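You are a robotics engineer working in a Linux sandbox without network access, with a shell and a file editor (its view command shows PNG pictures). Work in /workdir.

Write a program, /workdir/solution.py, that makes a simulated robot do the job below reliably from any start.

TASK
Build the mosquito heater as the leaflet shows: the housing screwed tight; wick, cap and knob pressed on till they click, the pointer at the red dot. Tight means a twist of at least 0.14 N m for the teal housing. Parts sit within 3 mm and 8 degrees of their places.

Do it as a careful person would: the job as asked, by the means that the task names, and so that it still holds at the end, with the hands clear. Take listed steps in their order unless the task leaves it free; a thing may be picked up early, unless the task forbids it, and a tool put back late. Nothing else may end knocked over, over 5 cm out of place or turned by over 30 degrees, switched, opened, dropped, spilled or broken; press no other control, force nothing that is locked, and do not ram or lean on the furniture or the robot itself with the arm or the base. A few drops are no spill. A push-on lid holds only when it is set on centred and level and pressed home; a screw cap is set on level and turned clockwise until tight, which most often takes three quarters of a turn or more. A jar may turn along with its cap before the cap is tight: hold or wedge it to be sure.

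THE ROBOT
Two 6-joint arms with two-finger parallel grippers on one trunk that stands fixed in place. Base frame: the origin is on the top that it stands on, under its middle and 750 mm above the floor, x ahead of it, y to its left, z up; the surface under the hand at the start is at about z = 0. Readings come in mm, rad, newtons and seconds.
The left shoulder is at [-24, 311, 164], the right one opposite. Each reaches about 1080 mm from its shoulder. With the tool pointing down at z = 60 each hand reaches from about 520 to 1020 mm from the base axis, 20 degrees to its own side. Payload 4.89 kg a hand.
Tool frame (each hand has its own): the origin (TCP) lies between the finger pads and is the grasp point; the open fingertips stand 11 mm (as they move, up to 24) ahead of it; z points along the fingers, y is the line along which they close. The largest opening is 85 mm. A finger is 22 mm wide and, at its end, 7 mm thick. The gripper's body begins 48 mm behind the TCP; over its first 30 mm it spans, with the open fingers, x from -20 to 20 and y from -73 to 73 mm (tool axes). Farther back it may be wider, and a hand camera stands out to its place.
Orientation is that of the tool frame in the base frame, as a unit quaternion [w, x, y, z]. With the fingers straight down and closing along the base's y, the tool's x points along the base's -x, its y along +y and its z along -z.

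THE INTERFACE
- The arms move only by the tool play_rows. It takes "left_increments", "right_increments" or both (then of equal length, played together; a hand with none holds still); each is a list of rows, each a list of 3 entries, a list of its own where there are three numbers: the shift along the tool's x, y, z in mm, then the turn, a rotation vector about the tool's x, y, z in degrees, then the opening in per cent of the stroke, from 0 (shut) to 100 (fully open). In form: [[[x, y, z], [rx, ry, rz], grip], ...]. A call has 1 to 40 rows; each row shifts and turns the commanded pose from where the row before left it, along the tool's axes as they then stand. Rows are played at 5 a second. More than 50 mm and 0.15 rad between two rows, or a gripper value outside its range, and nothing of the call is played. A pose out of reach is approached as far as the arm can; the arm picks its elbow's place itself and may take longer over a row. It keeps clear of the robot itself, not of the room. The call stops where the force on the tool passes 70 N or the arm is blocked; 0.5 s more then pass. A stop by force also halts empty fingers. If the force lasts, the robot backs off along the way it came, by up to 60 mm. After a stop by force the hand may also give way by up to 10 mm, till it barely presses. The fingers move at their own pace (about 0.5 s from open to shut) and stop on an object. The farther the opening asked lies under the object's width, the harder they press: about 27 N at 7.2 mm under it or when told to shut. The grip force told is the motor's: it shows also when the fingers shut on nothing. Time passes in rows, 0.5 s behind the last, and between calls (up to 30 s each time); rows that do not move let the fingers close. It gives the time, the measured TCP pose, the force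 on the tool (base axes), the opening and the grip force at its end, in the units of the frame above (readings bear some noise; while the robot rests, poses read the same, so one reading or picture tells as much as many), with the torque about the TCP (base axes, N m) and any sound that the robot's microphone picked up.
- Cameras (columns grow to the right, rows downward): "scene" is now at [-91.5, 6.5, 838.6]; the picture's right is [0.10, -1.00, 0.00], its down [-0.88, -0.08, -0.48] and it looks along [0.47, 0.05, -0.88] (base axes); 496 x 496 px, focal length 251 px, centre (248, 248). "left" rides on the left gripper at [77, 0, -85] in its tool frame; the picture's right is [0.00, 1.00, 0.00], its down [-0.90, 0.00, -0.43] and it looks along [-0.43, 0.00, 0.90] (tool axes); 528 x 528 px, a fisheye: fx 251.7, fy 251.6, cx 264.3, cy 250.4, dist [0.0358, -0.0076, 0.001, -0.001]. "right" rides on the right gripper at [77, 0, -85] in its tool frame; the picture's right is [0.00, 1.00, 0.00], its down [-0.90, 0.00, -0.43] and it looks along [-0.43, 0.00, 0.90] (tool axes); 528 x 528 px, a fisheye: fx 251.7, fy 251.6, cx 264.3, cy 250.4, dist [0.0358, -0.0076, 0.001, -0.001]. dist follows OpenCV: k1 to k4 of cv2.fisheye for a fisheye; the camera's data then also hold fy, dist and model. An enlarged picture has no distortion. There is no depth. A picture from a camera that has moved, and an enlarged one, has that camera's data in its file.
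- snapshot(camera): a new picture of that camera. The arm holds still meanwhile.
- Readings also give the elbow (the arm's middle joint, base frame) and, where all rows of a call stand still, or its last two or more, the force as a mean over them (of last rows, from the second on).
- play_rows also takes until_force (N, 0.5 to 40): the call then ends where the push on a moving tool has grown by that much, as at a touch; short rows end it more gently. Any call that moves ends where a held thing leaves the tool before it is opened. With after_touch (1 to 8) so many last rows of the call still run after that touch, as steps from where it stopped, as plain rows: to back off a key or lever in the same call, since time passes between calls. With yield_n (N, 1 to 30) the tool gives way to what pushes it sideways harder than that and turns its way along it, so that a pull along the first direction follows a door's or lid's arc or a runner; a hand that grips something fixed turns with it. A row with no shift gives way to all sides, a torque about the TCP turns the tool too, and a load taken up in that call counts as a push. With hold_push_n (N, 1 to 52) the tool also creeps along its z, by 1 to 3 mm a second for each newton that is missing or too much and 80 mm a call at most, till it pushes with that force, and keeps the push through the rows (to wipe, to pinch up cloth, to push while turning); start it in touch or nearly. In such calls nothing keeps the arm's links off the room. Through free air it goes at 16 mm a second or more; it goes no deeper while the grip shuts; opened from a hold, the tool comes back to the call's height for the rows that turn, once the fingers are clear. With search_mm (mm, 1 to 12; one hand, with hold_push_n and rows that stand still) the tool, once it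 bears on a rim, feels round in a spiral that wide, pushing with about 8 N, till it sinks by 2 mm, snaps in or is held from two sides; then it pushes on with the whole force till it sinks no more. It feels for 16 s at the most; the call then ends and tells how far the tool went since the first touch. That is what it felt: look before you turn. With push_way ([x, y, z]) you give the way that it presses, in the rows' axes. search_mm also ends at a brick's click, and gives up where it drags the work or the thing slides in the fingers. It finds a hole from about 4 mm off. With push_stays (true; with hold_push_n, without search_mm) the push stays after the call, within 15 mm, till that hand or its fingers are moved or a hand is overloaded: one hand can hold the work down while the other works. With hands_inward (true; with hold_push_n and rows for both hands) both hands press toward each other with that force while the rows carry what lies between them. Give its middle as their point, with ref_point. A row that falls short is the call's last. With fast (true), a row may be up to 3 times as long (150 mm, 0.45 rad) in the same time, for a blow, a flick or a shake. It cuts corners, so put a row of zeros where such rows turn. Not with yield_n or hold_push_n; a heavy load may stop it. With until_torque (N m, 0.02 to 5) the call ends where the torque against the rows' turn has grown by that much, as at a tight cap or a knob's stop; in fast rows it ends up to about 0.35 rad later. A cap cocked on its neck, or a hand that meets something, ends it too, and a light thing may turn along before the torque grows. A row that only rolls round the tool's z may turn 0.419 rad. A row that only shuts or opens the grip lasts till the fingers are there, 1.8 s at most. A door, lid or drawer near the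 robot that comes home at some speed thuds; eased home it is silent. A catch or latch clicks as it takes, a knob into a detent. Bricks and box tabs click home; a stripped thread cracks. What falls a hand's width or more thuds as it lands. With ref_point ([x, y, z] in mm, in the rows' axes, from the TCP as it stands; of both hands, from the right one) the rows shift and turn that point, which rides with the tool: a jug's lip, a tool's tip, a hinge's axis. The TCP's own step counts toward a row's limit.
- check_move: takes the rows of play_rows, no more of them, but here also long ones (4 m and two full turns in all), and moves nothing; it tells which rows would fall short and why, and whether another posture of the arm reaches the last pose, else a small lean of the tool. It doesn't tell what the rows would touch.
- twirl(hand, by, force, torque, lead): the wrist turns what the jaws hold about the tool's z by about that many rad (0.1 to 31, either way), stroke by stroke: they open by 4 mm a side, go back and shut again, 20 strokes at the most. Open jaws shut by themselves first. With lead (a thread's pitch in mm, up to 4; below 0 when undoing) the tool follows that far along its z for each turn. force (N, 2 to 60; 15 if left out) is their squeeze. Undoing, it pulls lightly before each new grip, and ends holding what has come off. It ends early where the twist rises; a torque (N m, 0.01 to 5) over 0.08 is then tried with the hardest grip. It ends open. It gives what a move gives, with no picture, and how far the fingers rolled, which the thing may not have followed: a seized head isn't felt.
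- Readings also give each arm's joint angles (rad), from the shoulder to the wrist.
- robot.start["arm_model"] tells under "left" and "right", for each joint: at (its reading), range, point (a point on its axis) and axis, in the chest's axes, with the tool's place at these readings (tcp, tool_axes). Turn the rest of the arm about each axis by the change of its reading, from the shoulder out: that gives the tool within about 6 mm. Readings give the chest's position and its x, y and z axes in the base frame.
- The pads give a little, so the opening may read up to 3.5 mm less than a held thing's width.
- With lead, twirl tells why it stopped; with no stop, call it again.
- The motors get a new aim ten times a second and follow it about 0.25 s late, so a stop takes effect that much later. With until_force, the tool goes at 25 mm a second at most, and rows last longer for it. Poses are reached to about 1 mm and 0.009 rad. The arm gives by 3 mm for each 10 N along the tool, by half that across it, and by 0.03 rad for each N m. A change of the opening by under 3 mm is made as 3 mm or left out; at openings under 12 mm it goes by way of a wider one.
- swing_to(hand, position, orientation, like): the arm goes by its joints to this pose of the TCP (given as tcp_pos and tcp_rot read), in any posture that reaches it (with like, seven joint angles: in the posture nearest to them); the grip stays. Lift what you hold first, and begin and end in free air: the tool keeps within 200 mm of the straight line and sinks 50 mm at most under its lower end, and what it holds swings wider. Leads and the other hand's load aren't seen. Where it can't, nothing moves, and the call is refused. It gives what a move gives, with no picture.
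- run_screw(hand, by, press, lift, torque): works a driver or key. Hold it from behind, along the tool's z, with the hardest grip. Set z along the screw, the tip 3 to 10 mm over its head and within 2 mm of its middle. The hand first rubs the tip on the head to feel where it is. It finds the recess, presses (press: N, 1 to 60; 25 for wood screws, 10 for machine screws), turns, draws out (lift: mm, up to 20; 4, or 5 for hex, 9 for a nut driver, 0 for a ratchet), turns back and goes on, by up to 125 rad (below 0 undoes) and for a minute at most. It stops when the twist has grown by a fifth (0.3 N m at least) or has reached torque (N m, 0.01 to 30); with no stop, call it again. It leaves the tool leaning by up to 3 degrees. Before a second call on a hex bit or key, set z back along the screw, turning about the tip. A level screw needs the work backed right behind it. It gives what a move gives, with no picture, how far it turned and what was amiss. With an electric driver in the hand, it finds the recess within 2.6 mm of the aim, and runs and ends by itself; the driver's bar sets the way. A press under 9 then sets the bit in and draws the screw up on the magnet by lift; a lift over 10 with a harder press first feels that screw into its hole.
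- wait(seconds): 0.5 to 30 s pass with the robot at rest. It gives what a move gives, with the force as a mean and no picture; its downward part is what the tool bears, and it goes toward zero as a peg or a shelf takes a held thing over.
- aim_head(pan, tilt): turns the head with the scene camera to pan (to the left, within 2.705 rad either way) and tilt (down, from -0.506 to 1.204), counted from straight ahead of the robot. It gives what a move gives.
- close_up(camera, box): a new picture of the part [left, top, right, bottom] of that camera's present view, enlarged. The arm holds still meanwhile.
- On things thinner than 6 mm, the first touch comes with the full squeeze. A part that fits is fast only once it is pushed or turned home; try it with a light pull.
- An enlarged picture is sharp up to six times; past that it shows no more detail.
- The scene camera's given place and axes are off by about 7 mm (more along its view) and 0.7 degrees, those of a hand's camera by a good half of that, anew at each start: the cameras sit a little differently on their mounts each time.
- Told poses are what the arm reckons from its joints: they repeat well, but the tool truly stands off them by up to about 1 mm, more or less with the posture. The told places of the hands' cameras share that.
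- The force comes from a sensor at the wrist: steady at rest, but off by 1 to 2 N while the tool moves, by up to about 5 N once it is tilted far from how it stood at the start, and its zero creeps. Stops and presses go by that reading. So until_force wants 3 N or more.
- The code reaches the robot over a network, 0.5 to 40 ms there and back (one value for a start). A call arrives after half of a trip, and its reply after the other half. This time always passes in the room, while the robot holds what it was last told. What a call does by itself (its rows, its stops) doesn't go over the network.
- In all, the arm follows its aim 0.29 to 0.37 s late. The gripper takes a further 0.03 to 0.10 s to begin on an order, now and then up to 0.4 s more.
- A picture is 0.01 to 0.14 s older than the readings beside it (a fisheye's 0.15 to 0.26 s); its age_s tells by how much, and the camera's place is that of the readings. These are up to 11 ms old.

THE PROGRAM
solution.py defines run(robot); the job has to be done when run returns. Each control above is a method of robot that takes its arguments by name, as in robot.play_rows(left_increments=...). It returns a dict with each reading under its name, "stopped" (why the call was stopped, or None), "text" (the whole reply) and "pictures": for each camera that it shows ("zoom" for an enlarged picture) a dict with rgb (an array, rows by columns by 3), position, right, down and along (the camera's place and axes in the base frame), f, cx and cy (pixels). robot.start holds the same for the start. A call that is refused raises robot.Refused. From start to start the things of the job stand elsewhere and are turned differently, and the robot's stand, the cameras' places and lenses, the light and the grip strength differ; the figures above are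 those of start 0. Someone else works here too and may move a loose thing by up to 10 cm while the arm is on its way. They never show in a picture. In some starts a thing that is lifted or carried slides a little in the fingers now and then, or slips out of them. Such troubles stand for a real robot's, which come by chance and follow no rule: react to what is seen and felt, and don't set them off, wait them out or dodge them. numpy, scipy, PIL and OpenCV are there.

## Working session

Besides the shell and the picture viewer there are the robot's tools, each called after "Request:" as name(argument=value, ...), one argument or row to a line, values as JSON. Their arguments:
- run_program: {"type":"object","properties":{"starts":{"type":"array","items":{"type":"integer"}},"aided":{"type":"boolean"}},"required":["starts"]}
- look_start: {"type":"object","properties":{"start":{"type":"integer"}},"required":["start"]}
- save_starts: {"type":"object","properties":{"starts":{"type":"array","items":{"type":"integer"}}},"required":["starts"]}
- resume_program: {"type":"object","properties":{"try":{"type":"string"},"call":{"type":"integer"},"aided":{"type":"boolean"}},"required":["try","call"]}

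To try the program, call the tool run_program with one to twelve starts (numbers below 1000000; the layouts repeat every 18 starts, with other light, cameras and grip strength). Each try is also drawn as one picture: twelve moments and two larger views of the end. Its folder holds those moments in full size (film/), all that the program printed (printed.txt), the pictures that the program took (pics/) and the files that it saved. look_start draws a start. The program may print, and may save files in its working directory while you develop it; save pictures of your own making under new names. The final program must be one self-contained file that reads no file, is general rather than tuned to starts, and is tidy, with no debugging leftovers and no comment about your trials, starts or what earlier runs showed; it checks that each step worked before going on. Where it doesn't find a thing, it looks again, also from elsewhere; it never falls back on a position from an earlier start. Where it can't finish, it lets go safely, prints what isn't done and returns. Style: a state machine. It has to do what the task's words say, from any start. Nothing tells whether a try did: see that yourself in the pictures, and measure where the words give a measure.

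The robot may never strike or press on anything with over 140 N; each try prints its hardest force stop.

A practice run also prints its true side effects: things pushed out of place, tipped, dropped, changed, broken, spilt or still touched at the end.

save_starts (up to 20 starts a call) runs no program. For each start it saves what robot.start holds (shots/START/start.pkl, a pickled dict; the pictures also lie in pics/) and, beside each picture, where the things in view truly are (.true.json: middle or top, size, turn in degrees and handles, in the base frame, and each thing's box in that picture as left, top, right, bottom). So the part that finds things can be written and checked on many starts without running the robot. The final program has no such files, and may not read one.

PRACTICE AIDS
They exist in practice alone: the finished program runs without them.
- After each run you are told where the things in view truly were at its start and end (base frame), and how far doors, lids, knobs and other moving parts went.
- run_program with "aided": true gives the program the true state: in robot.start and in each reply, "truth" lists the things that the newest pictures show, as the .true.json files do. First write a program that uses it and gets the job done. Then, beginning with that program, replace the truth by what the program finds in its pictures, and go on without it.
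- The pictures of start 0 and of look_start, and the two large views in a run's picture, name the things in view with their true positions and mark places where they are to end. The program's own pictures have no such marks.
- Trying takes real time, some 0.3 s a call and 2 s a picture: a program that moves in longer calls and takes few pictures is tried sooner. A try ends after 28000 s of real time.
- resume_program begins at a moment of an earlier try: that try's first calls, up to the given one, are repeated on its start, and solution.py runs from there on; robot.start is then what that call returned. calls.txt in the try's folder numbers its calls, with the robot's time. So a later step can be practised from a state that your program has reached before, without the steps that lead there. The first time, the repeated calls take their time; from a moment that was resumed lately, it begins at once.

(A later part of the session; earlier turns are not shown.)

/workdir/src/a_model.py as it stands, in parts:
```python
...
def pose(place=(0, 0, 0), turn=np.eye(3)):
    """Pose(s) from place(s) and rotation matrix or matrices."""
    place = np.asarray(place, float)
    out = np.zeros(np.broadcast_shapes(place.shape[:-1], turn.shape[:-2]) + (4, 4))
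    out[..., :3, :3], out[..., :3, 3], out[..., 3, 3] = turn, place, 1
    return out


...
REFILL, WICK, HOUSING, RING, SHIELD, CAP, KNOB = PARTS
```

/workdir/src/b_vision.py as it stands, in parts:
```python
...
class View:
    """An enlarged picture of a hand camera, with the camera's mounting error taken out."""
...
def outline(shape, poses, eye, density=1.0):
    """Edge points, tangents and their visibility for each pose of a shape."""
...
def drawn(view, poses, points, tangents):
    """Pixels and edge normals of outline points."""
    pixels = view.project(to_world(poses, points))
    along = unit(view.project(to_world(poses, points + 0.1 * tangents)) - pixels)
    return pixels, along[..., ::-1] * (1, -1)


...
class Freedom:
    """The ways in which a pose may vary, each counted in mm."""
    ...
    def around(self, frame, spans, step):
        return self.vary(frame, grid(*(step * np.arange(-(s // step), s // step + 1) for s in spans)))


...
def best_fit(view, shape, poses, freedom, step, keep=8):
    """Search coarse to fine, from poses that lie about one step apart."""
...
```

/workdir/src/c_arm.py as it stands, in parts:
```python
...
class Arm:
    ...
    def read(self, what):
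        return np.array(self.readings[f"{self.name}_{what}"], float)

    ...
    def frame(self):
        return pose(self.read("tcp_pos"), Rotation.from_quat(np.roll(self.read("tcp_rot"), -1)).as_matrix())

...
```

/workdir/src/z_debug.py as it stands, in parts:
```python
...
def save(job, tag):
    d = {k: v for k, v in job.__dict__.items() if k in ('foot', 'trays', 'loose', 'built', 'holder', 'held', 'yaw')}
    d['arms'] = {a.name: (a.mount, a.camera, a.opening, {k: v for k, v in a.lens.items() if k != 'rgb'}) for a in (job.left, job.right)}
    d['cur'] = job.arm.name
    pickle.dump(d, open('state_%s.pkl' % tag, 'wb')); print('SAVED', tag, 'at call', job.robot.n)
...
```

Request:
resume_program(
  try="010_start15",
  call=125,
)

```text
start 15: the program crashed; ended at 399 s after 105 calls; force stops 0; side effects: none; picture: runs/014_start15/film.png
truly, at the start (base frame, mm): heater foot middle [142.0, -22.0, 19.0], turned -91.0 degrees; yellow refill middle [12.0, 227.0, 33.0], turned -96.0 degrees; clay heating ring middle [13.0, -197.0, 13.0], turned -87.0 degrees; heat shield middle [18.0, -272.0, 14.0], turned -87.0 degrees; wick middle [4.0, 153.0, 48.0], turned -96.0 degrees; teal housing middle [85.0, 204.0, 42.0], turned -96.0 degrees; vented cap middle [89.0, -203.0, 20.0], turned -87.0 degrees; timer knob middle [93.0, -278.0, 13.0], turned -17.0 degrees; heater leaflet middle [310.0, -10.0, 133.0], turned -90.0 degrees; laundry tray middle [560.0, -10.0, 20.0], turned -90.0 degrees; yellow long-sleeved t-shirt middle [565.0, -156.0, 24.0], its own corners (two of the hem, then the upper outer ends) [[627.0, -116.0, 9.0], [631.0, -156.0, 6.0], [601.0, -235.0, 8.0], [488.0, -148.0, 6.0]], the middle of its top edge [589.0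, -238.0, 6.0], 18% lying open; folded teal t-shirt middle [305.0, -598.0, 31.0], turned -89.0 degrees; folded teal t-shirt middle [314.0, -593.0, 10.0], turned -91.0 degrees; red t-shirt middle [552.0, 140.0, 23.0], its own corners (two of the hem, then the upper outer ends) [[636.0, 108.0, 7.0], [553.0, 95.0, 26.0], [521.0, 188.0, 6.0], [629.0, 24.0, 6.0]], the middle of its top edge [461.0, 146.0, 8.0], 25% lying open
truly, at the end (base frame, mm): heater foot middle [137.0, -21.0, 19.0], turned -98.0 degrees; clay heating ring middle [141.0, 12.0, 107.0], turned -131.0 degrees; heat shield middle [142.0, 12.0, 108.0], turned 125.0 degrees; teal housing middle [142.0, 13.0, 62.0], turned -103.0 degrees; vented cap middle [142.0, 13.0, 110.0], turned -57.0 degrees; timer knob middle [65.0, -223.0, 13.0], turned -31.0 degrees; heater parts tray middle [56.0, -235.0, 6.0], turned -87.0 degrees; heater leaflet middle [310.0, -10.0, 133.0], turned -90.0 degrees; folded teal t-shirt middle [314.0, -593.0, 10.0], turned -91.0 degrees; folded teal t-shirt middle [305.0, -598.0, 31.0], turned -89.0 degrees
ld [ 3.19  0.57 23.22] [ 5.21  1.46 -5.57] tilt 2.06 0.40 0.75
foot [142.67  10.5   -0.32] -98.2 0.56 0.89
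 #71 l t352 [140.5, 11.0, 142.3] F [0.3, 0.4, 0.6] T [-0.05, 0.05, 0.03] w 29.6 35.6 5 
bottom [  0.13  -0.07 119.29]
 #72 l t353 [140.9, 11.0, 140.1] F [0.2, 0.6, 0.1] T [-0.05, -0.02, 0.03] w 29.6 35.6 4 stopped in row 4 (left hand): touch | STOP
bottom [  0.53  -0.02 117.09]
measure shield [147.29   9.5  109.59] 0.0 0.40 0.63
built shield [  0.33   4.71 109.91] 98.21090173289677
SAVED shield at call 75
grasp 112.62937939999951 [  89.8  -204.68   30.35  -30.      0.  ] True
measure cap [  89.96 -204.75    5.43] 0.0 0.75 0.99
 #82 l t366 [90.0, -204.6, 31.3] F [0.2, 0.2, 0.7] T [-0.01, 0.02, 0.03] w 72.4 0.1 6 
held cap [-0.07  1.37 25.8 ] [-0.02  1.24 -0.38] tilt -0.04 0.65 0.96
place 184.2345949322252 [142.72  11.87 120.48   0.    -0.04] True
foot [142.87  10.76   0.2 ] -98.2 0.53 0.92
held cap [-0.25  1.58 25.89] [-0.18  0.21  0.09] tilt -0.03 0.72 1.00
foot [142.91  10.82   0.13] -98.2 0.54 0.98
 #93 l t383 [143.5, 12.0, 129.5] F [0.3, 0.1, 0.6] T [0.0, 0.05, 0.02] w 56.8 35.5 5 
bottom [  0.34  -0.55 103.49]
 #94 l t385 [143.6, 12.0, 122.7] F [0.3, 0.7, 1.7] T [-0.11, 0.01, 0.01] w 56.8 35.7 4 stopped in row 8 (left hand): touch | STOP
bottom [ 0.44 -0.24 96.67]
SAVED precap at call 94
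 #95 l t387 [143.6, 11.7, 122.4] F [-0.1, 0.9, 5.6] T [-0.14, 0.01, 0.0] w 56.8 36.1 6 
bottom [ 0.44 -0.64 96.38]
 #96 l t388 [143.7, 12.3, 121.2] F [-1.3, 0.3, 9.9] T [-0.32, 0.09, -0.01] w 56.8 35.7 10 heard: snap 
bottom [ 0.53 -0.25 95.19]
measure cap [142.94  10.92  95.49] 0.0 0.76 1.00
built cap [-0.11  0.01 95.36] 98.19165435915542
SAVED cap at call 99
grasp 375.3986178230632 [  94.03 -278.04   33.08   90.      8.  ] True
Traceback (most recent call last):
  File "solution.py", line 1018, in run
    j.pick(part);j.place(part);save(j,'pre'+part.name)
    ~~~~~~^^^^^^
  File "solution.py", line 927, in pick
    seen = self.measure(part, frame).frame
           ~~~~~~~~~~~~^^^^^^^^^^^^^
  File "solution.py", line 853, in measure
    print('measure', part.name, fit.frame[:3, 3], '%.1f %.2f %.2f' % (heading(fit.frame[:3, 0]), fit.score, fit.support))
                                ~~~~~~~~~^^^^^^^
TypeError: 'NoneType' object is not subscriptable
```

```bash
cd /workdir && head -62 runs/014_start15/printed.txt | cut -c1-220; ls runs/014_start15/pics | grep png | tr '\n' ' '
```

```text
 #1 r t218 [143.2, 12.8, 76.2] F [-2.4, -4.6, 15.9] T [-0.11, -0.03, 0.01] w 57.5 35.1 16 
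 #2 r t219 [143.2, 12.8, 76.0] F [-1.5, -4.0, 16.1] T [-0.25, 0.16, 0.02] w 57.5 35.8 16 
 #3 r t221 [143.3, 12.9, 76.0] F [0.3, -2.2, 15.1] T [-0.14, 0.04, 0.03] w 57.5 35.8 16 
 #4 r t222 [143.1, 12.9, 75.7] F [-0.1, -2.4, 14.9] T [-0.01, -0.05, 0.05] w 57.5 35.4 16 
 #5 r t223 [143.1, 13.0, 75.7] F [-0.2, -1.7, 16.0] T [-0.19, 0.0, 0.11] w 57.5 35.2 16 
 #6 r t224 [143.3, 12.9, 75.6] F [0.0, -2.4, 15.5] T [-0.09, 0.03, 0.14] w 57.5 35.3 16 
 #7 r t226 [143.3, 13.1, 75.5] F [-0.1, -2.1, 15.4] T [-0.09, 0.05, 0.19] w 57.1 35.6 16 
 #8 r t227 [143.3, 13.1, 75.4] F [-0.6, -2.4, 15.5] T [-0.02, -0.11, 0.21] w 57.1 35.4 16 
 #9 r t228 [143.6, 13.8, 75.2] F [-0.1, -1.0, 14.2] T [-0.01, -0.12, 0.25] w 57.1 34.5 16 
 #10 r t230 [143.7, 13.8, 75.1] F [-2.8, -1.3, 18.0] T [0.04, -0.05, 0.24] w 57.1 34.2 16 
 #11 r t231 [143.5, 14.2, 74.9] F [-3.3, -0.2, 18.6] T [-0.11, -0.11, 0.52] w 57.1 34.1 16 
cal [144.23  11.63   0.63] 0.6874161259168929 0.9414316702819957
cal [144.38  11.77   0.47] 0.6842435866354323 0.9869848156182213
cal [141.81  12.55   0.88] 0.6275499213637276 0.9621380846325167
cal [141.17  10.13   0.66] 0.6605730015631343 0.9566160520607375
mount [ 1.27  1.5   1.17  0.11 -0.14  0.1  -1.44 -0.7   0.04] 0.14471889637407515
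ring [  14.23 -198.91    5.  ] 0.7202734871824089
shield [  18.54 -273.6     5.  ] 0.5648541063481574
cap [  89.8  -204.68    5.  ] 0.7726018366524938
knob [  94.03 -279.82    5.  ] 0.7413125910758
SAVED left at call 31
grasp 179.67256286319937 [  14.23 -198.91   32.67   45.      0.  ] True
measure ring [  14.55 -198.64    5.75] 0.0 0.60 0.97
 #38 l t300 [14.8, -198.9, 33.6] F [0.2, 0.2, 0.7] T [0.0, 0.02, 0.02] w 36.4 0.0 6 
held ring [-0.8   1.2  28.84] [-0.78  1.63  1.09] tilt -1.09 0.57 0.90
place 228.36819897452168 [143.04  12.13 127.85   0.    -1.09] True
foot [142.82  10.94  -0.35] -98.2 0.66 0.95
held ring [ 2.02  1.27 27.08] [ 2.83  0.07 -1.76] tilt 0.77 0.67 0.96
foot [142.63  10.84  -0.03] -98.2 0.62 0.96
 #49 l t316 [140.9, 11.9, 144.9] F [0.5, 0.4, 0.3] T [-0.04, 0.06, 0.02] w 22.1 36.6 5 
bottom [ -0.03  -0.36 117.83]
 #50 l t319 [141.4, 11.6, 127.5] F [0.0, 0.4, 1.1] T [-0.04, 0.03, 0.02] w 22.1 36.1 4 stopped in row 15 (left hand): touch | STOP
bottom [  0.47  -0.72 100.44]
measure ring [142.19   9.91  99.71] 0.0 0.73 1.00
built ring [ 0.98 -0.3  99.74] 98.22774200164903
SAVED ring at call 53
grasp 189.93684708175005 [  18.54 -273.6    32.14  150.      0.  ] True
measure shield [  18.24 -273.02    4.95] 0.0 0.60 0.99
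 #60 l t334 [17.4, -272.8, 32.1] F [0.0, 0.2, 0.7] T [-0.01, 0.0, 0.01] w 43.5 0.0 6 
held shield [-2.02 -0.89 28.79] [-1.12 -1.08  1.74] tilt 2.15 0.48 0.72
place 319.38809865216575 [145.73   9.95 127.66   0.     2.15] True
foot [142.66  10.74   0.09] -98.3 0.57 0.80
held shield [ 3.19  0.57 23.22] [ 5.21  1.46 -5.57] tilt 2.06 0.40 0.75
foot [142.67  10.5   -0.32] -98.2 0.56 0.89
 #71 l t352 [140.5, 11.0, 142.3] F [0.3, 0.4, 0.6] T [-0.05, 0.05, 0.03] w 29.6 35.6 5 
bottom [  0.13  -0.07 119.29]
 #72 l t353 [140.9, 11.0, 140.1] F [0.2, 0.6, 0.1] T [-0.05, -0.02, 0.03] w 29.6 35.6 4 stopped in row 4 (left hand): touch | STOP
bottom [  0.53  -0.02 117.09]
measure shield [147.29   9.5  109.59] 0.0 0.40 0.63
built shield [  0.33   4.71 109.91] 98.21090173289677
SAVED shield at call 75
grasp 112.62937939999951 [  89.8  -204.68   30.35  -30.      0.  ] True
measure cap [  89.96 -204.75    5.43] 0.0 0.75 0.99
 #82 l t366 [90.0, -204.6, 31.3] F [0.2, 0.2, 0.7] T [-0.01, 0.02, 0.03] w 72.4 0.1 6 
held cap [-0.07  1.37 25.8 ] [-0.02  1.24 -0.38] tilt -0.04 0.65 0.96
place 184.2345949322252 [142.72  11.87 120.48   0.    -0.04] True
foot [142.87  10.76   0.2 ] -98.2 0.53 0.92
held cap [-0.25  1.58 25.89] [-0.18  0.21  0.09] tilt -0.03 0.72 1.00
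foot [142.91  10.82   0.13] -98.2 0.54 0.98
 #93 l t383 [143.5, 12.0, 129.5] F [0.3, 0.1, 0.6] T [0.0, 0.05, 0.02] w 56.8 35.5 5 
bottom [  0.34  -0.55 103.49]
 #94 l t385 [143.6, 12.0, 122.7] F [0.3, 0.7, 1.7] T [-0.11, 0.01, 0.01] w 56.8 35.7 4 stopped in row 8 (left hand): touch | STOP
174_zoom.png 177_zoom.png 181_zoom.png 184_zoom.png 188_zoom.png 191_zoom.png 197_zoom.png 202_zoom.png 207_zoom.png 208_zoom.png 210_zoom.png 215_zoom.png 221_zoom.png 226_zoom.png 230_zoom.png 231_zoom.png 234_zoom.png 239_zoom.png 244_zoom.png 250_zoom.png 254_zoom.png 255_zoom.png 257_zoom.png 265_zoom.png 270_zoom.png 
```

View /workdir/runs/014_start15/film.png

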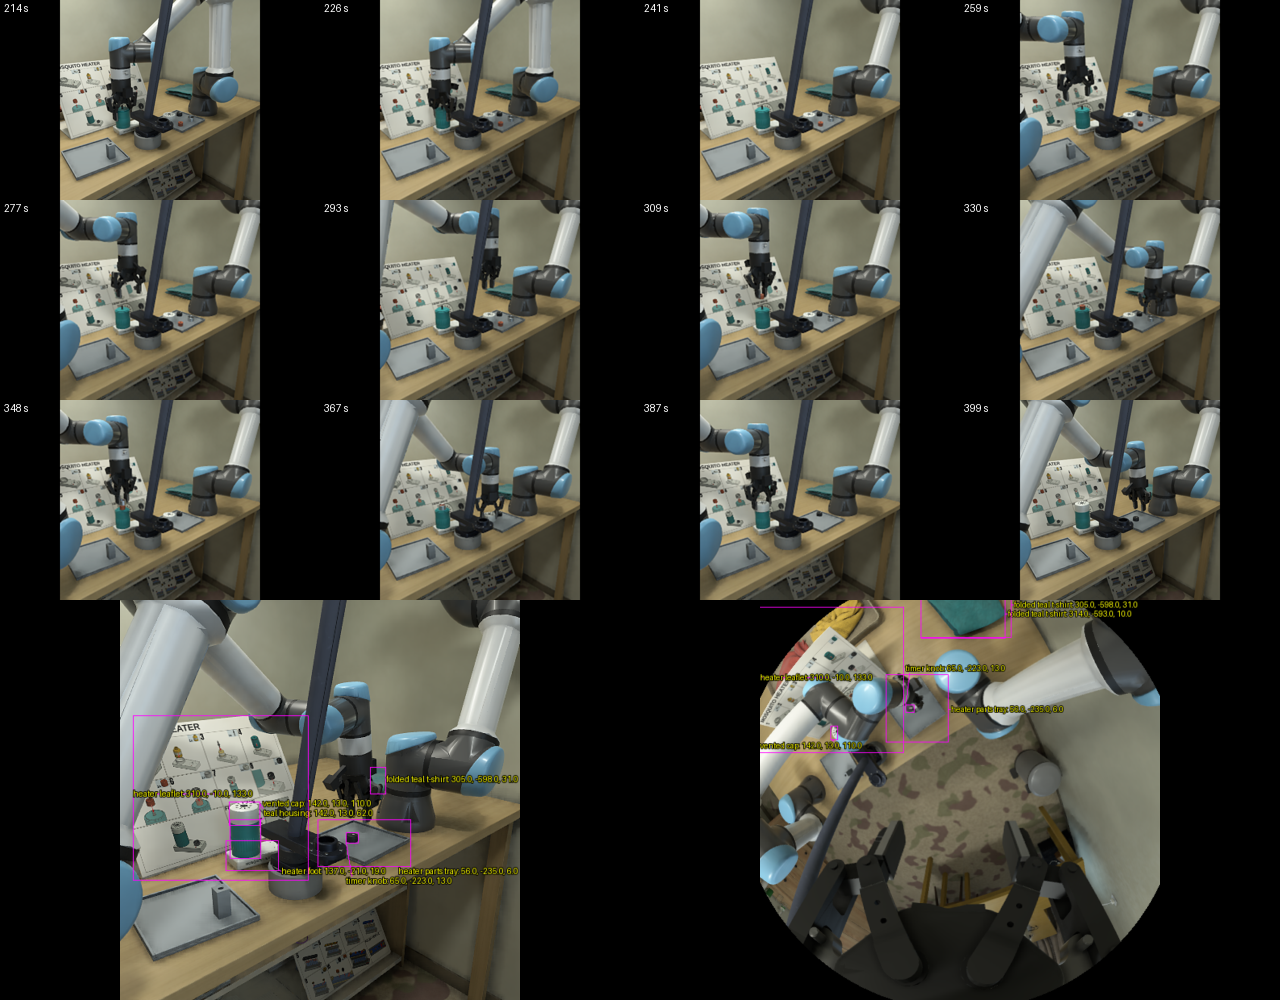

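```bash
cd /workdir && P=runs/014_start15/pics; python3 mos.py /tmp/m.png 4 $P/{197,202,208,215,221,226,231,239}_zoom.png; python3 -c "
from PIL import Image;print(Image.open('/tmp/m.png').size, Image.open('$P/202_zoom.png').size)"; cat mos.py vt.py
```

```text
(2112, 1056) (528, 528)
import sys
from PIL import Image
out=sys.argv[1]; n=int(sys.argv[2]); fs=sys.argv[3:]
ims=[Image.open(f).convert('RGB') for f in fs]
w=max(i.width for i in ims); h=max(i.height for i in ims)
W=Image.new('RGB',(w*n,h*((len(ims)+n-1)//n)))
for i,im in enumerate(ims): W.paste(im,(w*(i%n),h*(i//n)))
W.save(out)
import pickle,time,sys
exec(open('src/a_model.py').read()+open('src/b_vision.py').read())
from PIL import Image
np.set_printoptions(precision=2,suppress=True,linewidth=160)
```

View /tmp/m.png

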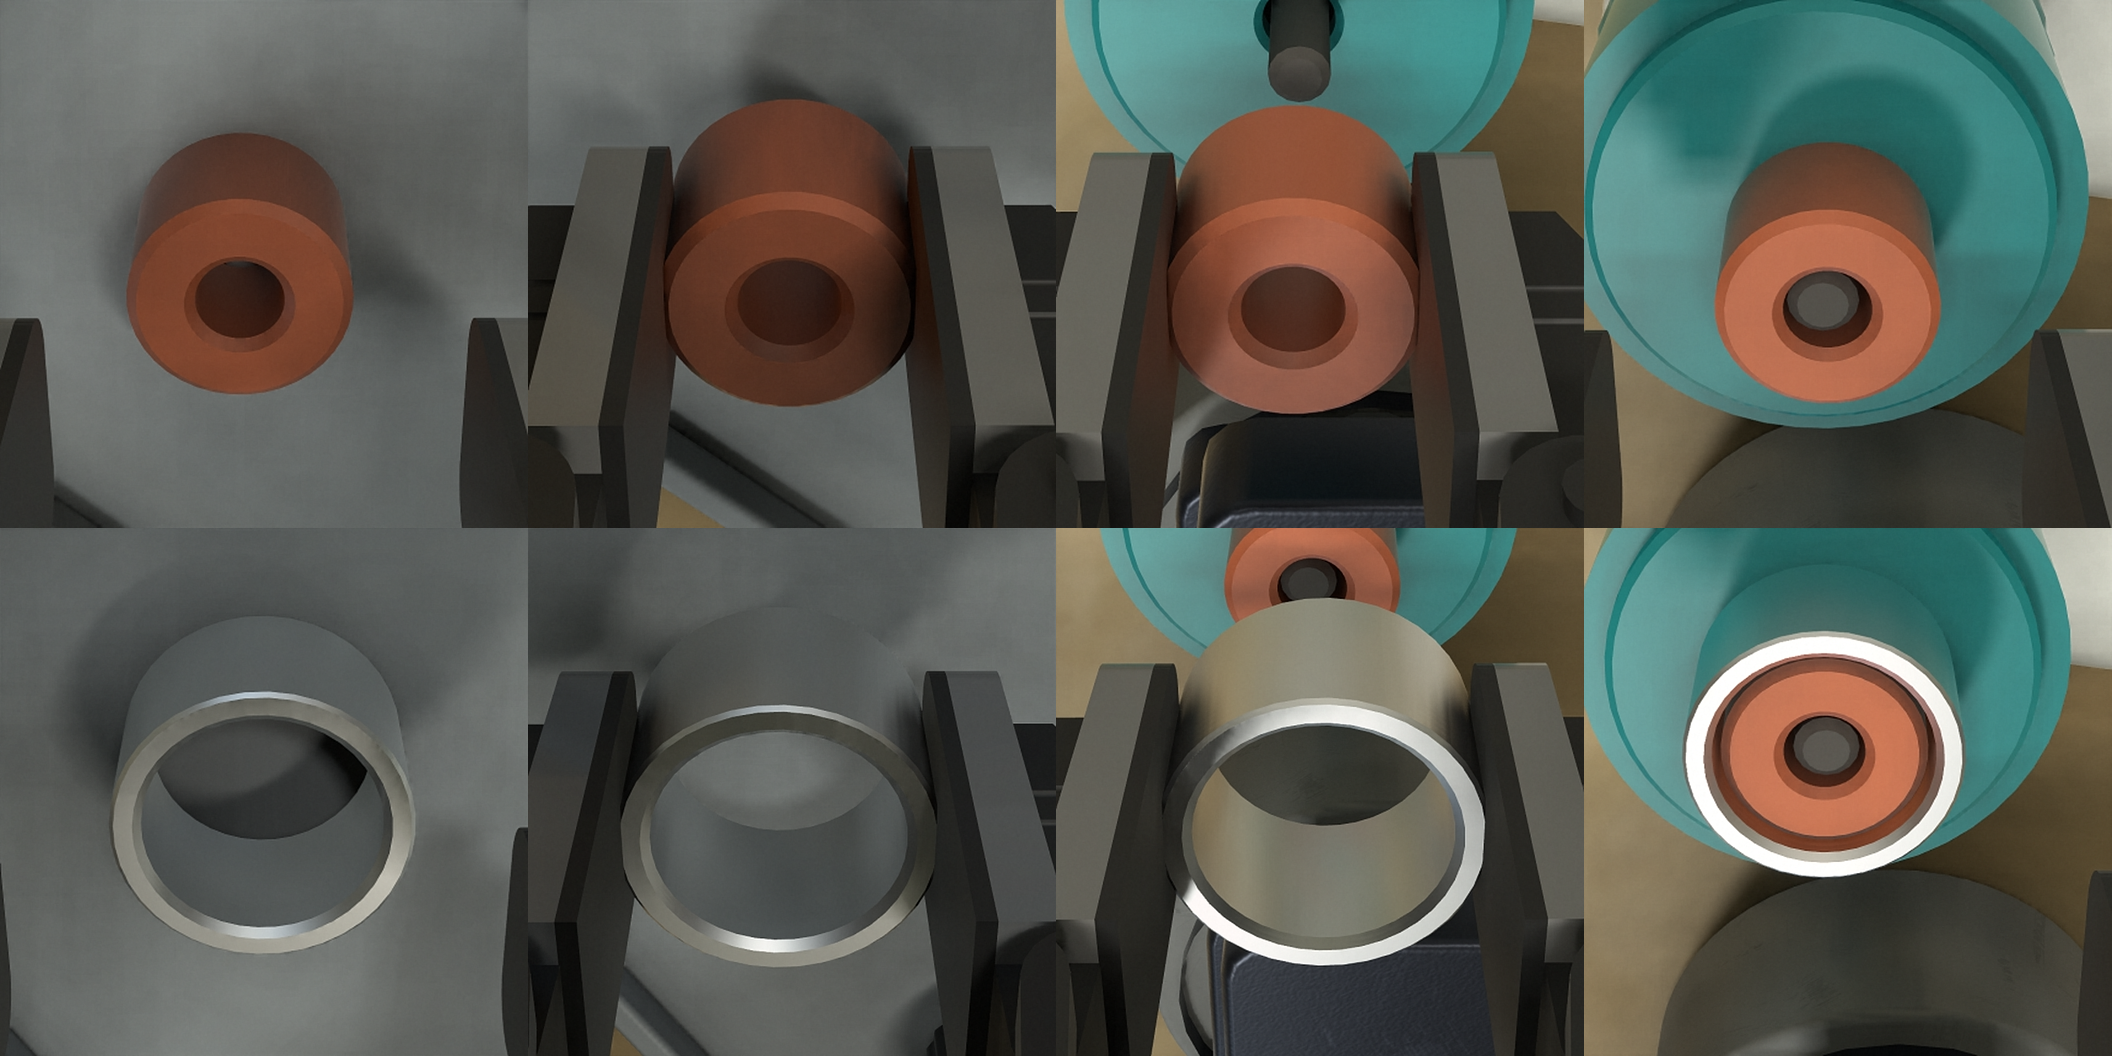

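```bash
cd /workdir && cat >> vt.py <<'EOF'

import json
def load(run,n,mount):
    import glob
    p=glob.glob('runs/%03d_*/pics/%03d_zoom.png'%(run,n))[0]
    d=json.load(open(p[:-3]+'json')); d['rgb']=np.array(Image.open(p).convert('RGB'))
    return View(d,mount)
def overlay(view,shape,frame,k=2,col=(255,255,0)):
    im=cv2.resize(view.rgb.astype(np.uint8),None,fx=k,fy=k,interpolation=cv2.INTER_CUBIC)
    p,t,v=outline(shape,frame[None],view.eye,3); px,_=drawn(view,frame,p[0],t[0])
    for x,y in px[v[0]]: cv2.circle(im,(int(round((x+.5)*k-.5)),int(round((y+.5)*k-.5))),1,col,-1)
    return im
EOF
cat runs/014_start15/pics/239_zoom.json; python3 - <<'EOF'
import pickle
v=pickle.load(open('/workdir/v15.pkl','rb')); print(type(v),len(v)); 
for x in (v if isinstance(v,list) else v.items()):
    print([ (y if not isinstance(y,dict) else list(y.get('position',[]))) if not hasattr(y,'shape') else y.shape for y in x] if not isinstance(x,dict) else list(x.keys()))
EOF
```

```text
{"position": [221.0, 10.1, 251.0], "right": [0.0007, -1.0, -0.0001], "down": [-0.8856, -0.0006, 0.4646], "along": [-0.4646, -0.0002, -0.8856], "f": 1471.7, "cx": 253.5, "cy": 175.3, "age_s": 0.214}<class 'list'> 65
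['right', 'foot', (3,), (3, 3), (7,), [np.float64(214.9), np.float64(-22.9), np.float64(279.1)], []]
['right', 'foot', (3,), (3, 3), (7,), [np.float64(214.5), np.float64(-22.3), np.float64(209.6)], []]
['right', 'foot', (3,), (3, 3), (7,), [np.float64(214.7), np.float64(-23.4), np.float64(148.8)], []]
['right', 'collar', (3,), (3, 3), (7,), [np.float64(214.7), np.float64(-23.4), np.float64(148.8)], []]
['right', 'dial', (3,), (3, 3), (7,), [np.float64(214.7), np.float64(-23.4), np.float64(148.8)], []]
['right', 'foot', (3,), (3, 3), (7,), [np.float64(140.2), np.float64(-96.5), np.float64(204.5)], []]
['right', 'foot', (3,), (3, 3), (7,), [np.float64(66.0), np.float64(-21.6), np.float64(204.4)], []]
['right', 'collar', (3,), (3, 3), (7,), [np.float64(66.0), np.float64(-21.6), np.float64(204.4)], []]
['right', 'dial', (3,), (3, 3), (7,), [np.float64(66.0), np.float64(-21.6), np.float64(204.4)], []]
['right', 'foot', (3,), (3, 3), (7,), [np.float64(114.3), np.float64(47.9), np.float64(204.7)], []]
['right', 'foot', (3,), (3, 3), (7,), [np.float64(66.0), np.float64(-22.5), np.float64(279.2)], []]
['right', 'over', (3,), (3, 3), (7,), [np.float64(201.9), np.float64(200.6), np.float64(258.2)], []]
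['right', 'over', (3,), (3, 3), (7,), [np.float64(57.7), np.float64(125.9), np.float64(259.1)], []]
['scene', 'hand', (3,), (3, 3), (), [np.float64(-546.8), np.float64(453.2), np.float64(406.4)], []]
['scene', 'hand', (3,), (3, 3), (), [np.float64(-546.8), np.float64(453.2), np.float64(406.4)], []]
['scene', 'hand', (3,), (3, 3), (), [np.float64(-546.8), np.float64(453.2), np.float64(406.4)], []]
['scene', 'hand', (3,), (3, 3), (), [np.float64(-546.8), np.float64(453.2), np.float64(406.4)], []]
['right', 'housing', (3,), (3, 3), (7,), [np.float64(148.4), np.float64(215.6), np.float64(194.5)], []]
['right', 'refill', (3,), (3, 3), (7,), [np.float64(148.4), np.float64(215.6), np.float64(194.5)], []]
['right', 'wick', (3,), (3, 3), (7,), [np.float64(148.4), np.float64(215.6), np.float64(194.5)], []]
['right', 'housing', (3,), (3, 3), (7,), [np.float64(68.6), np.float64(125.2), np.float64(203.9)], []]
['right', 'refill', (3,), (3, 3), (7,), [np.float64(68.6), np.float64(125.2), np.float64(203.9)], []]
['right', 'wick', (3,), (3, 3), (7,), [np.float64(68.6), np.float64(125.2), np.float64(203.9)], []]
['right', 'housing', (3,), (3, 3), (7,), [np.float64(-5.9), np.float64(199.8), np.float64(204.3)], []]
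['right', 'refill', (3,), (3, 3), (7,), [np.float64(-5.9), np.float64(199.8), np.float64(204.3)], []]
['right', 'wick', (3,), (3, 3), (7,), [np.float64(-5.9), np.float64(199.8), np.float64(204.3)], []]
['right', 'housing', (3,), (3, 3), (7,), [np.float64(-86.2), np.float64(199.7), np.float64(203.6)], []]
['right', 'refill', (3,), (3, 3), (7,), [np.float64(-86.2), np.float64(199.7), np.float64(203.6)], []]
['right', 'wick', (3,), (3, 3), (7,), [np.float64(-86.2), np.float64(199.7), np.float64(203.6)], []]
['right', 'housing', (3,), (3, 3), (7,), [np.float64(12.8), np.float64(269.5), np.float64(203.9)], []]
['right', 'refill', (3,), (3, 3), (7,), [np.float64(12.8), np.float64(269.5), np.float64(203.9)], []]
['right', 'wick', (3,), (3, 3), (7,), [np.float64(12.8), np.float64(269.5), np.float64(203.9)], []]
['left', 'foot', (3,), (3, 3), (7,), [np.float64(219.5), np.float64(-23.9), np.float64(285.1)], []]
['left', 'foot', (3,), (3, 3), (7,), [np.float64(218.5), np.float64(-23.4), np.float64(214.4)], []]
['left', 'foot', (3,), (3, 3), (7,), [np.float64(219.9), np.float64(-23.5), np.float64(154.8)], []]
['left', 'collar', (3,), (3, 3), (7,), [np.float64(219.9), np.float64(-23.5), np.float64(154.8)], []]
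['left', 'dial', (3,), (3, 3), (7,), [np.float64(219.9), np.float64(-23.5), np.float64(154.8)], []]
['left', 'foot', (3,), (3, 3), (7,), [np.float64(143.6), np.float64(53.4), np.float64(209.7)], []]
['left', 'foot', (3,), (3, 3), (7,), [np.float64(65.6), np.float64(-23.3), np.float64(209.3)], []]
['left', 'collar', (3,), (3, 3), (7,), [np.float64(65.6), np.float64(-23.3), np.float64(209.3)], []]
['left', 'dial', (3,), (3, 3), (7,), [np.float64(65.6), np.float64(-23.3), np.float64(209.3)], []]
['left', 'foot', (3,), (3, 3), (7,), [np.float64(116.1), np.float64(-96.0), np.float64(209.3)], []]
['left', 'foot', (3,), (3, 3), (7,), [np.float64(65.4), np.float64(-22.8), np.float64(284.2)], []]
['left', 'over', (3,), (3, 3), (7,), [np.float64(207.0), np.float64(-202.0), np.float64(264.2)], []]
['left', 'over', (3,), (3, 3), (7,), [np.float64(137.0), np.float64(-200.4), np.float64(264.6)], []]
['left', 'cap', (3,), (3, 3), (7,), [np.float64(127.4), np.float64(-231.3), np.float64(164.8)], []]
['left', 'knob', (3,), (3, 3), (7,), [np.float64(127.4), np.float64(-231.3), np.float64(164.9)], []]
['left', 'ring', (3,), (3, 3), (7,), [np.float64(127.4), np.float64(-231.3), np.float64(164.9)], []]
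['left', 'shield', (3,), (3, 3), (7,), [np.float64(127.4), np.float64(-231.3), np.float64(164.9)], []]
['left', 'cap', (3,), (3, 3), (7,), [np.float64(207.1), np.float64(-230.6), np.float64(144.6)], []]
['left', 'knob', (3,), (3, 3), (7,), [np.float64(207.1), np.float64(-230.6), np.float64(144.6)], []]
['left', 'ring', (3,), (3, 3), (7,), [np.float64(207.1), np.float64(-230.6), np.float64(144.6)], []]
['left', 'shield', (3,), (3, 3), (7,), [np.float64(207.2), np.float64(-230.6), np.float64(144.6)], []]
['left', 'cap', (3,), (3, 3), (7,), [np.float64(51.3), np.float64(-124.3), np.float64(154.1)], []]
['left', 'knob', (3,), (3, 3), (7,), [np.float64(51.3), np.float64(-124.3), np.float64(154.1)], []]
['left', 'ring', (3,), (3, 3), (7,), [np.float64(51.3), np.float64(-124.3), np.float64(154.1)], []]
['left', 'shield', (3,), (3, 3), (7,), [np.float64(51.3), np.float64(-124.3), np.float64(154.1)], []]
['left', 'cap', (3,), (3, 3), (7,), [np.float64(-26.7), np.float64(-220.8), np.float64(163.9)], []]
['left', 'knob', (3,), (3, 3), (7,), [np.float64(-26.7), np.float64(-220.8), np.float64(163.9)], []]
['left', 'ring', (3,), (3, 3), (7,), [np.float64(-26.7), np.float64(-220.8), np.float64(163.9)], []]
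['left', 'shield', (3,), (3, 3), (7,), [np.float64(-26.7), np.float64(-220.8), np.float64(163.9)], []]
['left', 'cap', (3,), (3, 3), (7,), [np.float64(-76.9), np.float64(-221.3), np.float64(154.2)], []]
['left', 'knob', (3,), (3, 3), (7,), [np.float64(-76.9), np.float64(-221.3), np.float64(154.1)], []]
['left', 'ring', (3,), (3, 3), (7,), [np.float64(-76.9), np.float64(-221.3), np.float64(154.2)], []]
['left', 'shield', (3,), (3, 3), (7,), [np.float64(-76.9), np.float64(-221.3), np.float64(154.2)], []]
```

```bash
cd /workdir && cat > /tmp/t.py <<'EOF'
exec(open('vt.py').read())
st=pickle.load(open('runs/014_start15/state_left.pkl','rb')); m=st['arms']['left'][0]; cam=st['arms']['left'][1]
print(cam)
ims=[]
v=load(14,215,m); f=best_fit(v,RING.shape,Freedom((X,Y,Z)).around(pose((142,10,99)),(3,3,3),1.5),Freedom((X,Y,Z)),1.5);print(f.frame[:3,3],f.score);ims.append(overlay(v,RING.shape,f.frame,3)[350:1300,250:1200])
v=load(14,239,m); f=best_fit(v,SHIELD.shape,Freedom((X,Y,Z)).around(pose((142,10,99)),(3,3,3),1.5),Freedom((X,Y,Z)),1.5);print(f.frame[:3,3],f.score);ims.append(overlay(v,SHIELD.shape,f.frame,3)[100:1050,250:1200])
v=load(14,221,m); f=best_fit(v,SHIELD.shape,Freedom((X,Y,Z)).around(pose((18,-273,5)),(3,3,3),1.5),Freedom((X,Y,Z)),1.5);print(f.frame[:3,3],f.score);ims.append(overlay(v,SHIELD.shape,f.frame,3)[300:1250,300:1250])
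v=load(14,197,m); f=best_fit(v,RING.shape,Freedom((X,Y,Z)).around(pose((14,-198,5)),(3,3,3),1.5),Freedom((X,Y,Z)),1.5);print(f.frame[:3,3],f.score);ims.append(overlay(v,RING.shape,f.frame,3)[300:1250,300:1250])
Image.fromarray(np.vstack([np.hstack(ims[:2]),np.hstack(ims[2:])])).save('/tmp/m.png')
for n in (202,208,226,231): print(n,load(14,n,m).told[:3,3])
EOF
python3 /tmp/t.py; grep -n "^ *1[5-9][0-9]" runs/014_start15/calls.txt | sed -n 12,40p | cut -c1-150
```

```text
[[  0.    -0.9   -0.43  76.4 ]
 [  1.     0.    -0.    -1.05]
 [  0.    -0.43   0.9  -84.4 ]
 [  0.     0.     0.     1.  ]]
[142.2    9.91  99.72] 0.7323728652640478
[142.29  10.7   98.11] 0.6546760671335319
[  18.23 -273.      4.98] 0.5950221894883484
[  14.56 -198.63    5.77] 0.6047500364972362
202 [  69.5 -145.8  137.4]
208 [219.   11.3 257.3]
226 [ -47.5 -235.9  136.5]
231 [226.4   8.2 255.7]
161:161 297.2 s play_rows
162:162 297.3 s close_up
163:163 298.5 s play_rows
164:164 300.4 s play_rows
165:165 301.9 s play_rows
166:166 303.3 s play_rows
167:167 303.4 s close_up
168:168 303.9 s check_move
169:169 308.6 s play_rows
170:170 309.5 s play_rows
171:171 309.5 s close_up
172:172 311.5 s close_up
173:173 313.1 s play_rows
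174:174 313.1 s close_up
175:175 315.8 s play_rows
176:176 319.3 s play_rows
177:177 320.8 s play_rows
178:178 322.3 s play_rows
179:179 322.3 s close_up
180:180 323.9 s play_rows
181:181 324.2 s check_move
182:182 329.9 s play_rows
183:183 330.7 s play_rows
184:184 330.8 s close_up
185:185 331.9 s play_rows
186:186 333.8 s play_rows
187:187 335.3 s play_rows
188:188 336.9 s play_rows
189:189 336.9 s close_up
```

View /tmp/m.png

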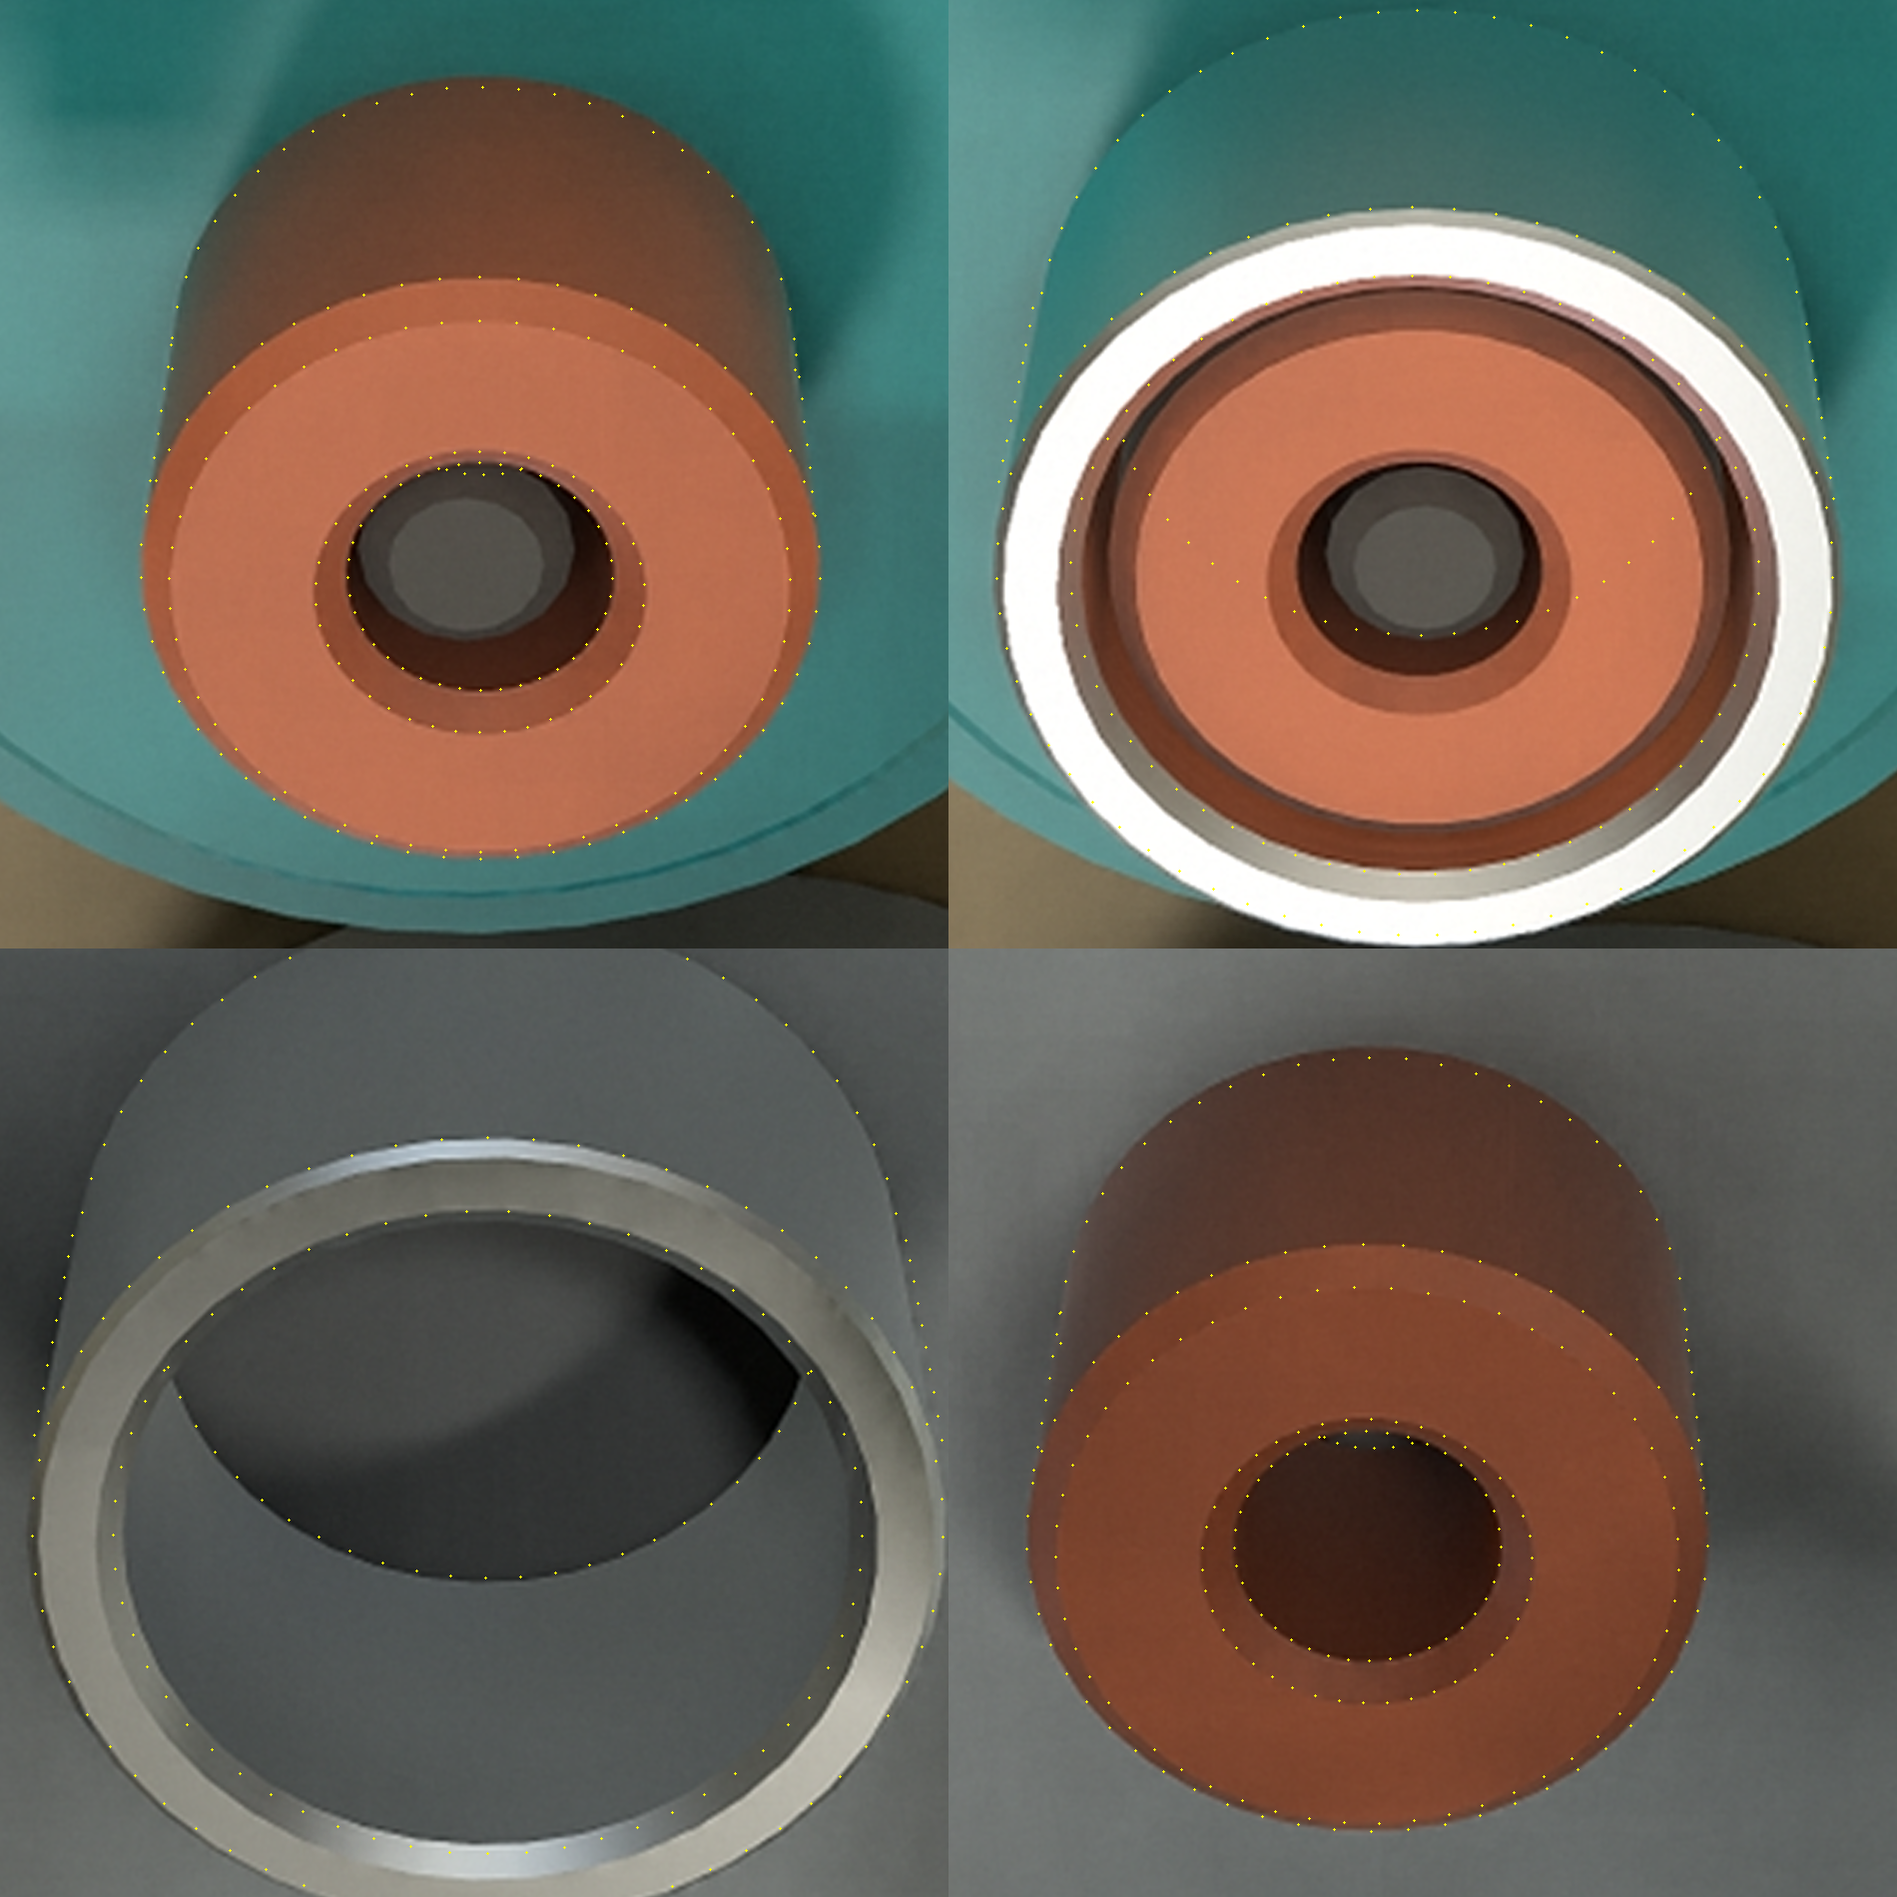

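```bash
cd /workdir && cat > /tmp/t.py <<'EOF'
exec(open('vt.py').read())
V=pickle.load(open('v15.pkl','rb')); C=pickle.load(open('cal15.pkl','rb'))
print({k:np.array(v) if not isinstance(v,(dict,tuple,list)) else v for k,v in C.items()} if isinstance(C,dict) else C)
for x in V[32:]:
    T=pose(x[2],x[3]); v=View(x[5],pose()); c=np.linalg.inv(T)@v.told
    print(x[1],c[:3,3],np.round(c[:3,2],3)*100,v.centre,v.focal)
st=pickle.load(open('runs/014_start15/state_left.pkl','rb'));print(st['arms']['left'][0][:3,3],st['arms']['right'][0][:3,3])
EOF
python3 /tmp/t.py
```

```text
{'right': (array([  5.16,  -3.51, -16.49,  -0.04,  -0.18,  -0.04]), array([[120.81, -61.35,  24.97],
       [128.95, -46.93,  24.94],
       [144.59, -43.03,  24.98],
       [157.59, -52.57,  24.9 ],
       [158.65, -68.66,  24.9 ],
       [147.02, -79.82,  24.91]])), 'left': (array([ 1.28,  1.7 ,  0.1 ,  0.04, -0.11, -0.07]), array([[122.08, -63.31,  25.  ],
       [130.18, -48.85,  24.97],
       [145.82, -44.96,  24.97],
       [158.87, -54.43,  25.  ],
       [159.96, -70.52,  25.01],
       [148.36, -81.7 ,  25.01]]))}
foot [ 77.14   1.44 -84.49] [-43.1   0.2  90.2] [270.5 419.9] 864.5
foot [ 77.27   1.17 -84.34] [-43.1   0.   90.3] [267.3 319.4] 642.2
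foot [ 77.29   1.06 -84.67] [-42.9   0.   90.3] [265.4 221.6] 436.0
collar [ 77.29   1.06 -84.67] [-42.9   0.   90.3] [502.6 161.5] 894.6
dial [ 77.29   1.06 -84.67] [-42.9   0.   90.3] [-64.8 156.3] 1173.5
foot [ 75.58   0.47 -84.41] [-43.1  -0.1  90.3] [267.4 312.7] 627.2
foot [ 76.67  -1.35 -84.25] [-43.   -0.1  90.3] [265.8 310.9] 623.5
collar [ 76.67  -1.35 -84.25] [-43.   -0.1  90.3] [ 31.  321.7] 1239.8
dial [ 76.67  -1.35 -84.25] [-43.   -0.1  90.3] [562.8 344.2] 1416.3
foot [ 78.08  -1.17 -84.27] [-43.    0.1  90.3] [267.4 309.7] 628.0
foot [ 76.4   -0.93 -84.5 ] [-43.   -0.   90.3] [264.6 420.4] 856.7
over [ 77.21   1.04 -84.05] [-43.2   0.2  90.2] [262.9 228.1] 306.0
over [ 77.1    1.28 -84.4 ] [-43.1   0.1  90.2] [266.4 347.4] 234.3
cap [ 77.33   1.18 -84.55] [-43.    0.   90.3] [449.  453.3] 844.4
knob [ 77.33   1.18 -84.65] [-43.    0.   90.3] [-158.2  585.2] 1283.5
ring [ 77.33   1.18 -84.65] [-43.    0.   90.3] [533.2 -31.2] 1381.1
shield [ 77.33   1.18 -84.65] [-43.    0.   90.3] [-59.    4.1] 1370.3
cap [ 77.46   1.28 -84.15] [-43.1  -0.   90.2] [440.2 -61.8] 924.4
knob [ 77.46   1.28 -84.15] [-43.1  -0.   90.2] [-127.7 -116.1] 1286.7
ring [ 77.46   1.28 -84.15] [-43.1  -0.   90.2] [ 462.9 -389.7] 1063.3
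shield [ 77.56   1.28 -84.15] [-43.1  -0.   90.2] [  18.1 -376.6] 1053.8
cap [ 75.48   0.57 -84.41] [-43.1  -0.1  90.2] [ 19.2 171.1] 902.2
knob [ 75.48   0.57 -84.41] [-43.1  -0.1  90.2] [ -22.5 -252.3] 1209.8
ring [ 75.48   0.57 -84.41] [-43.1  -0.1  90.2] [607.4 211.4] 1401.3
shield [ 75.48   0.57 -84.41] [-43.1  -0.1  90.2] [ 491.2 -243.5] 1242.7
cap [ 76.53  -1.25 -84.45] [-43.   -0.   90.3] [157.6  -3.3] 1067.7
knob [ 76.53  -1.25 -84.45] [-43.   -0.   90.3] [687.4 -48.3] 1283.5
ring [ 76.53  -1.25 -84.45] [-43.   -0.   90.3] [ 49.1 546.2] 1399.4
shield [ 76.53  -1.25 -84.45] [-43.   -0.   90.3] [724.8 478.9] 1288.2
cap [ 76.33  -1.45 -84.35] [-42.9  -0.   90.3] [ 159.1 -271.1] 1064.5
knob [ 76.33  -1.45 -84.25] [-42.9  -0.   90.3] [ 617.4 -287. ] 1127.1
ring [ 76.33  -1.45 -84.35] [-42.9  -0.   90.3] [59.6 78.2] 1431.8
shield [ 76.33  -1.45 -84.35] [-42.9  -0.   90.3] [691.3  50.3] 1314.0
[1.27 1.5  1.17] [  5.12  -3.33 -15.29]
```

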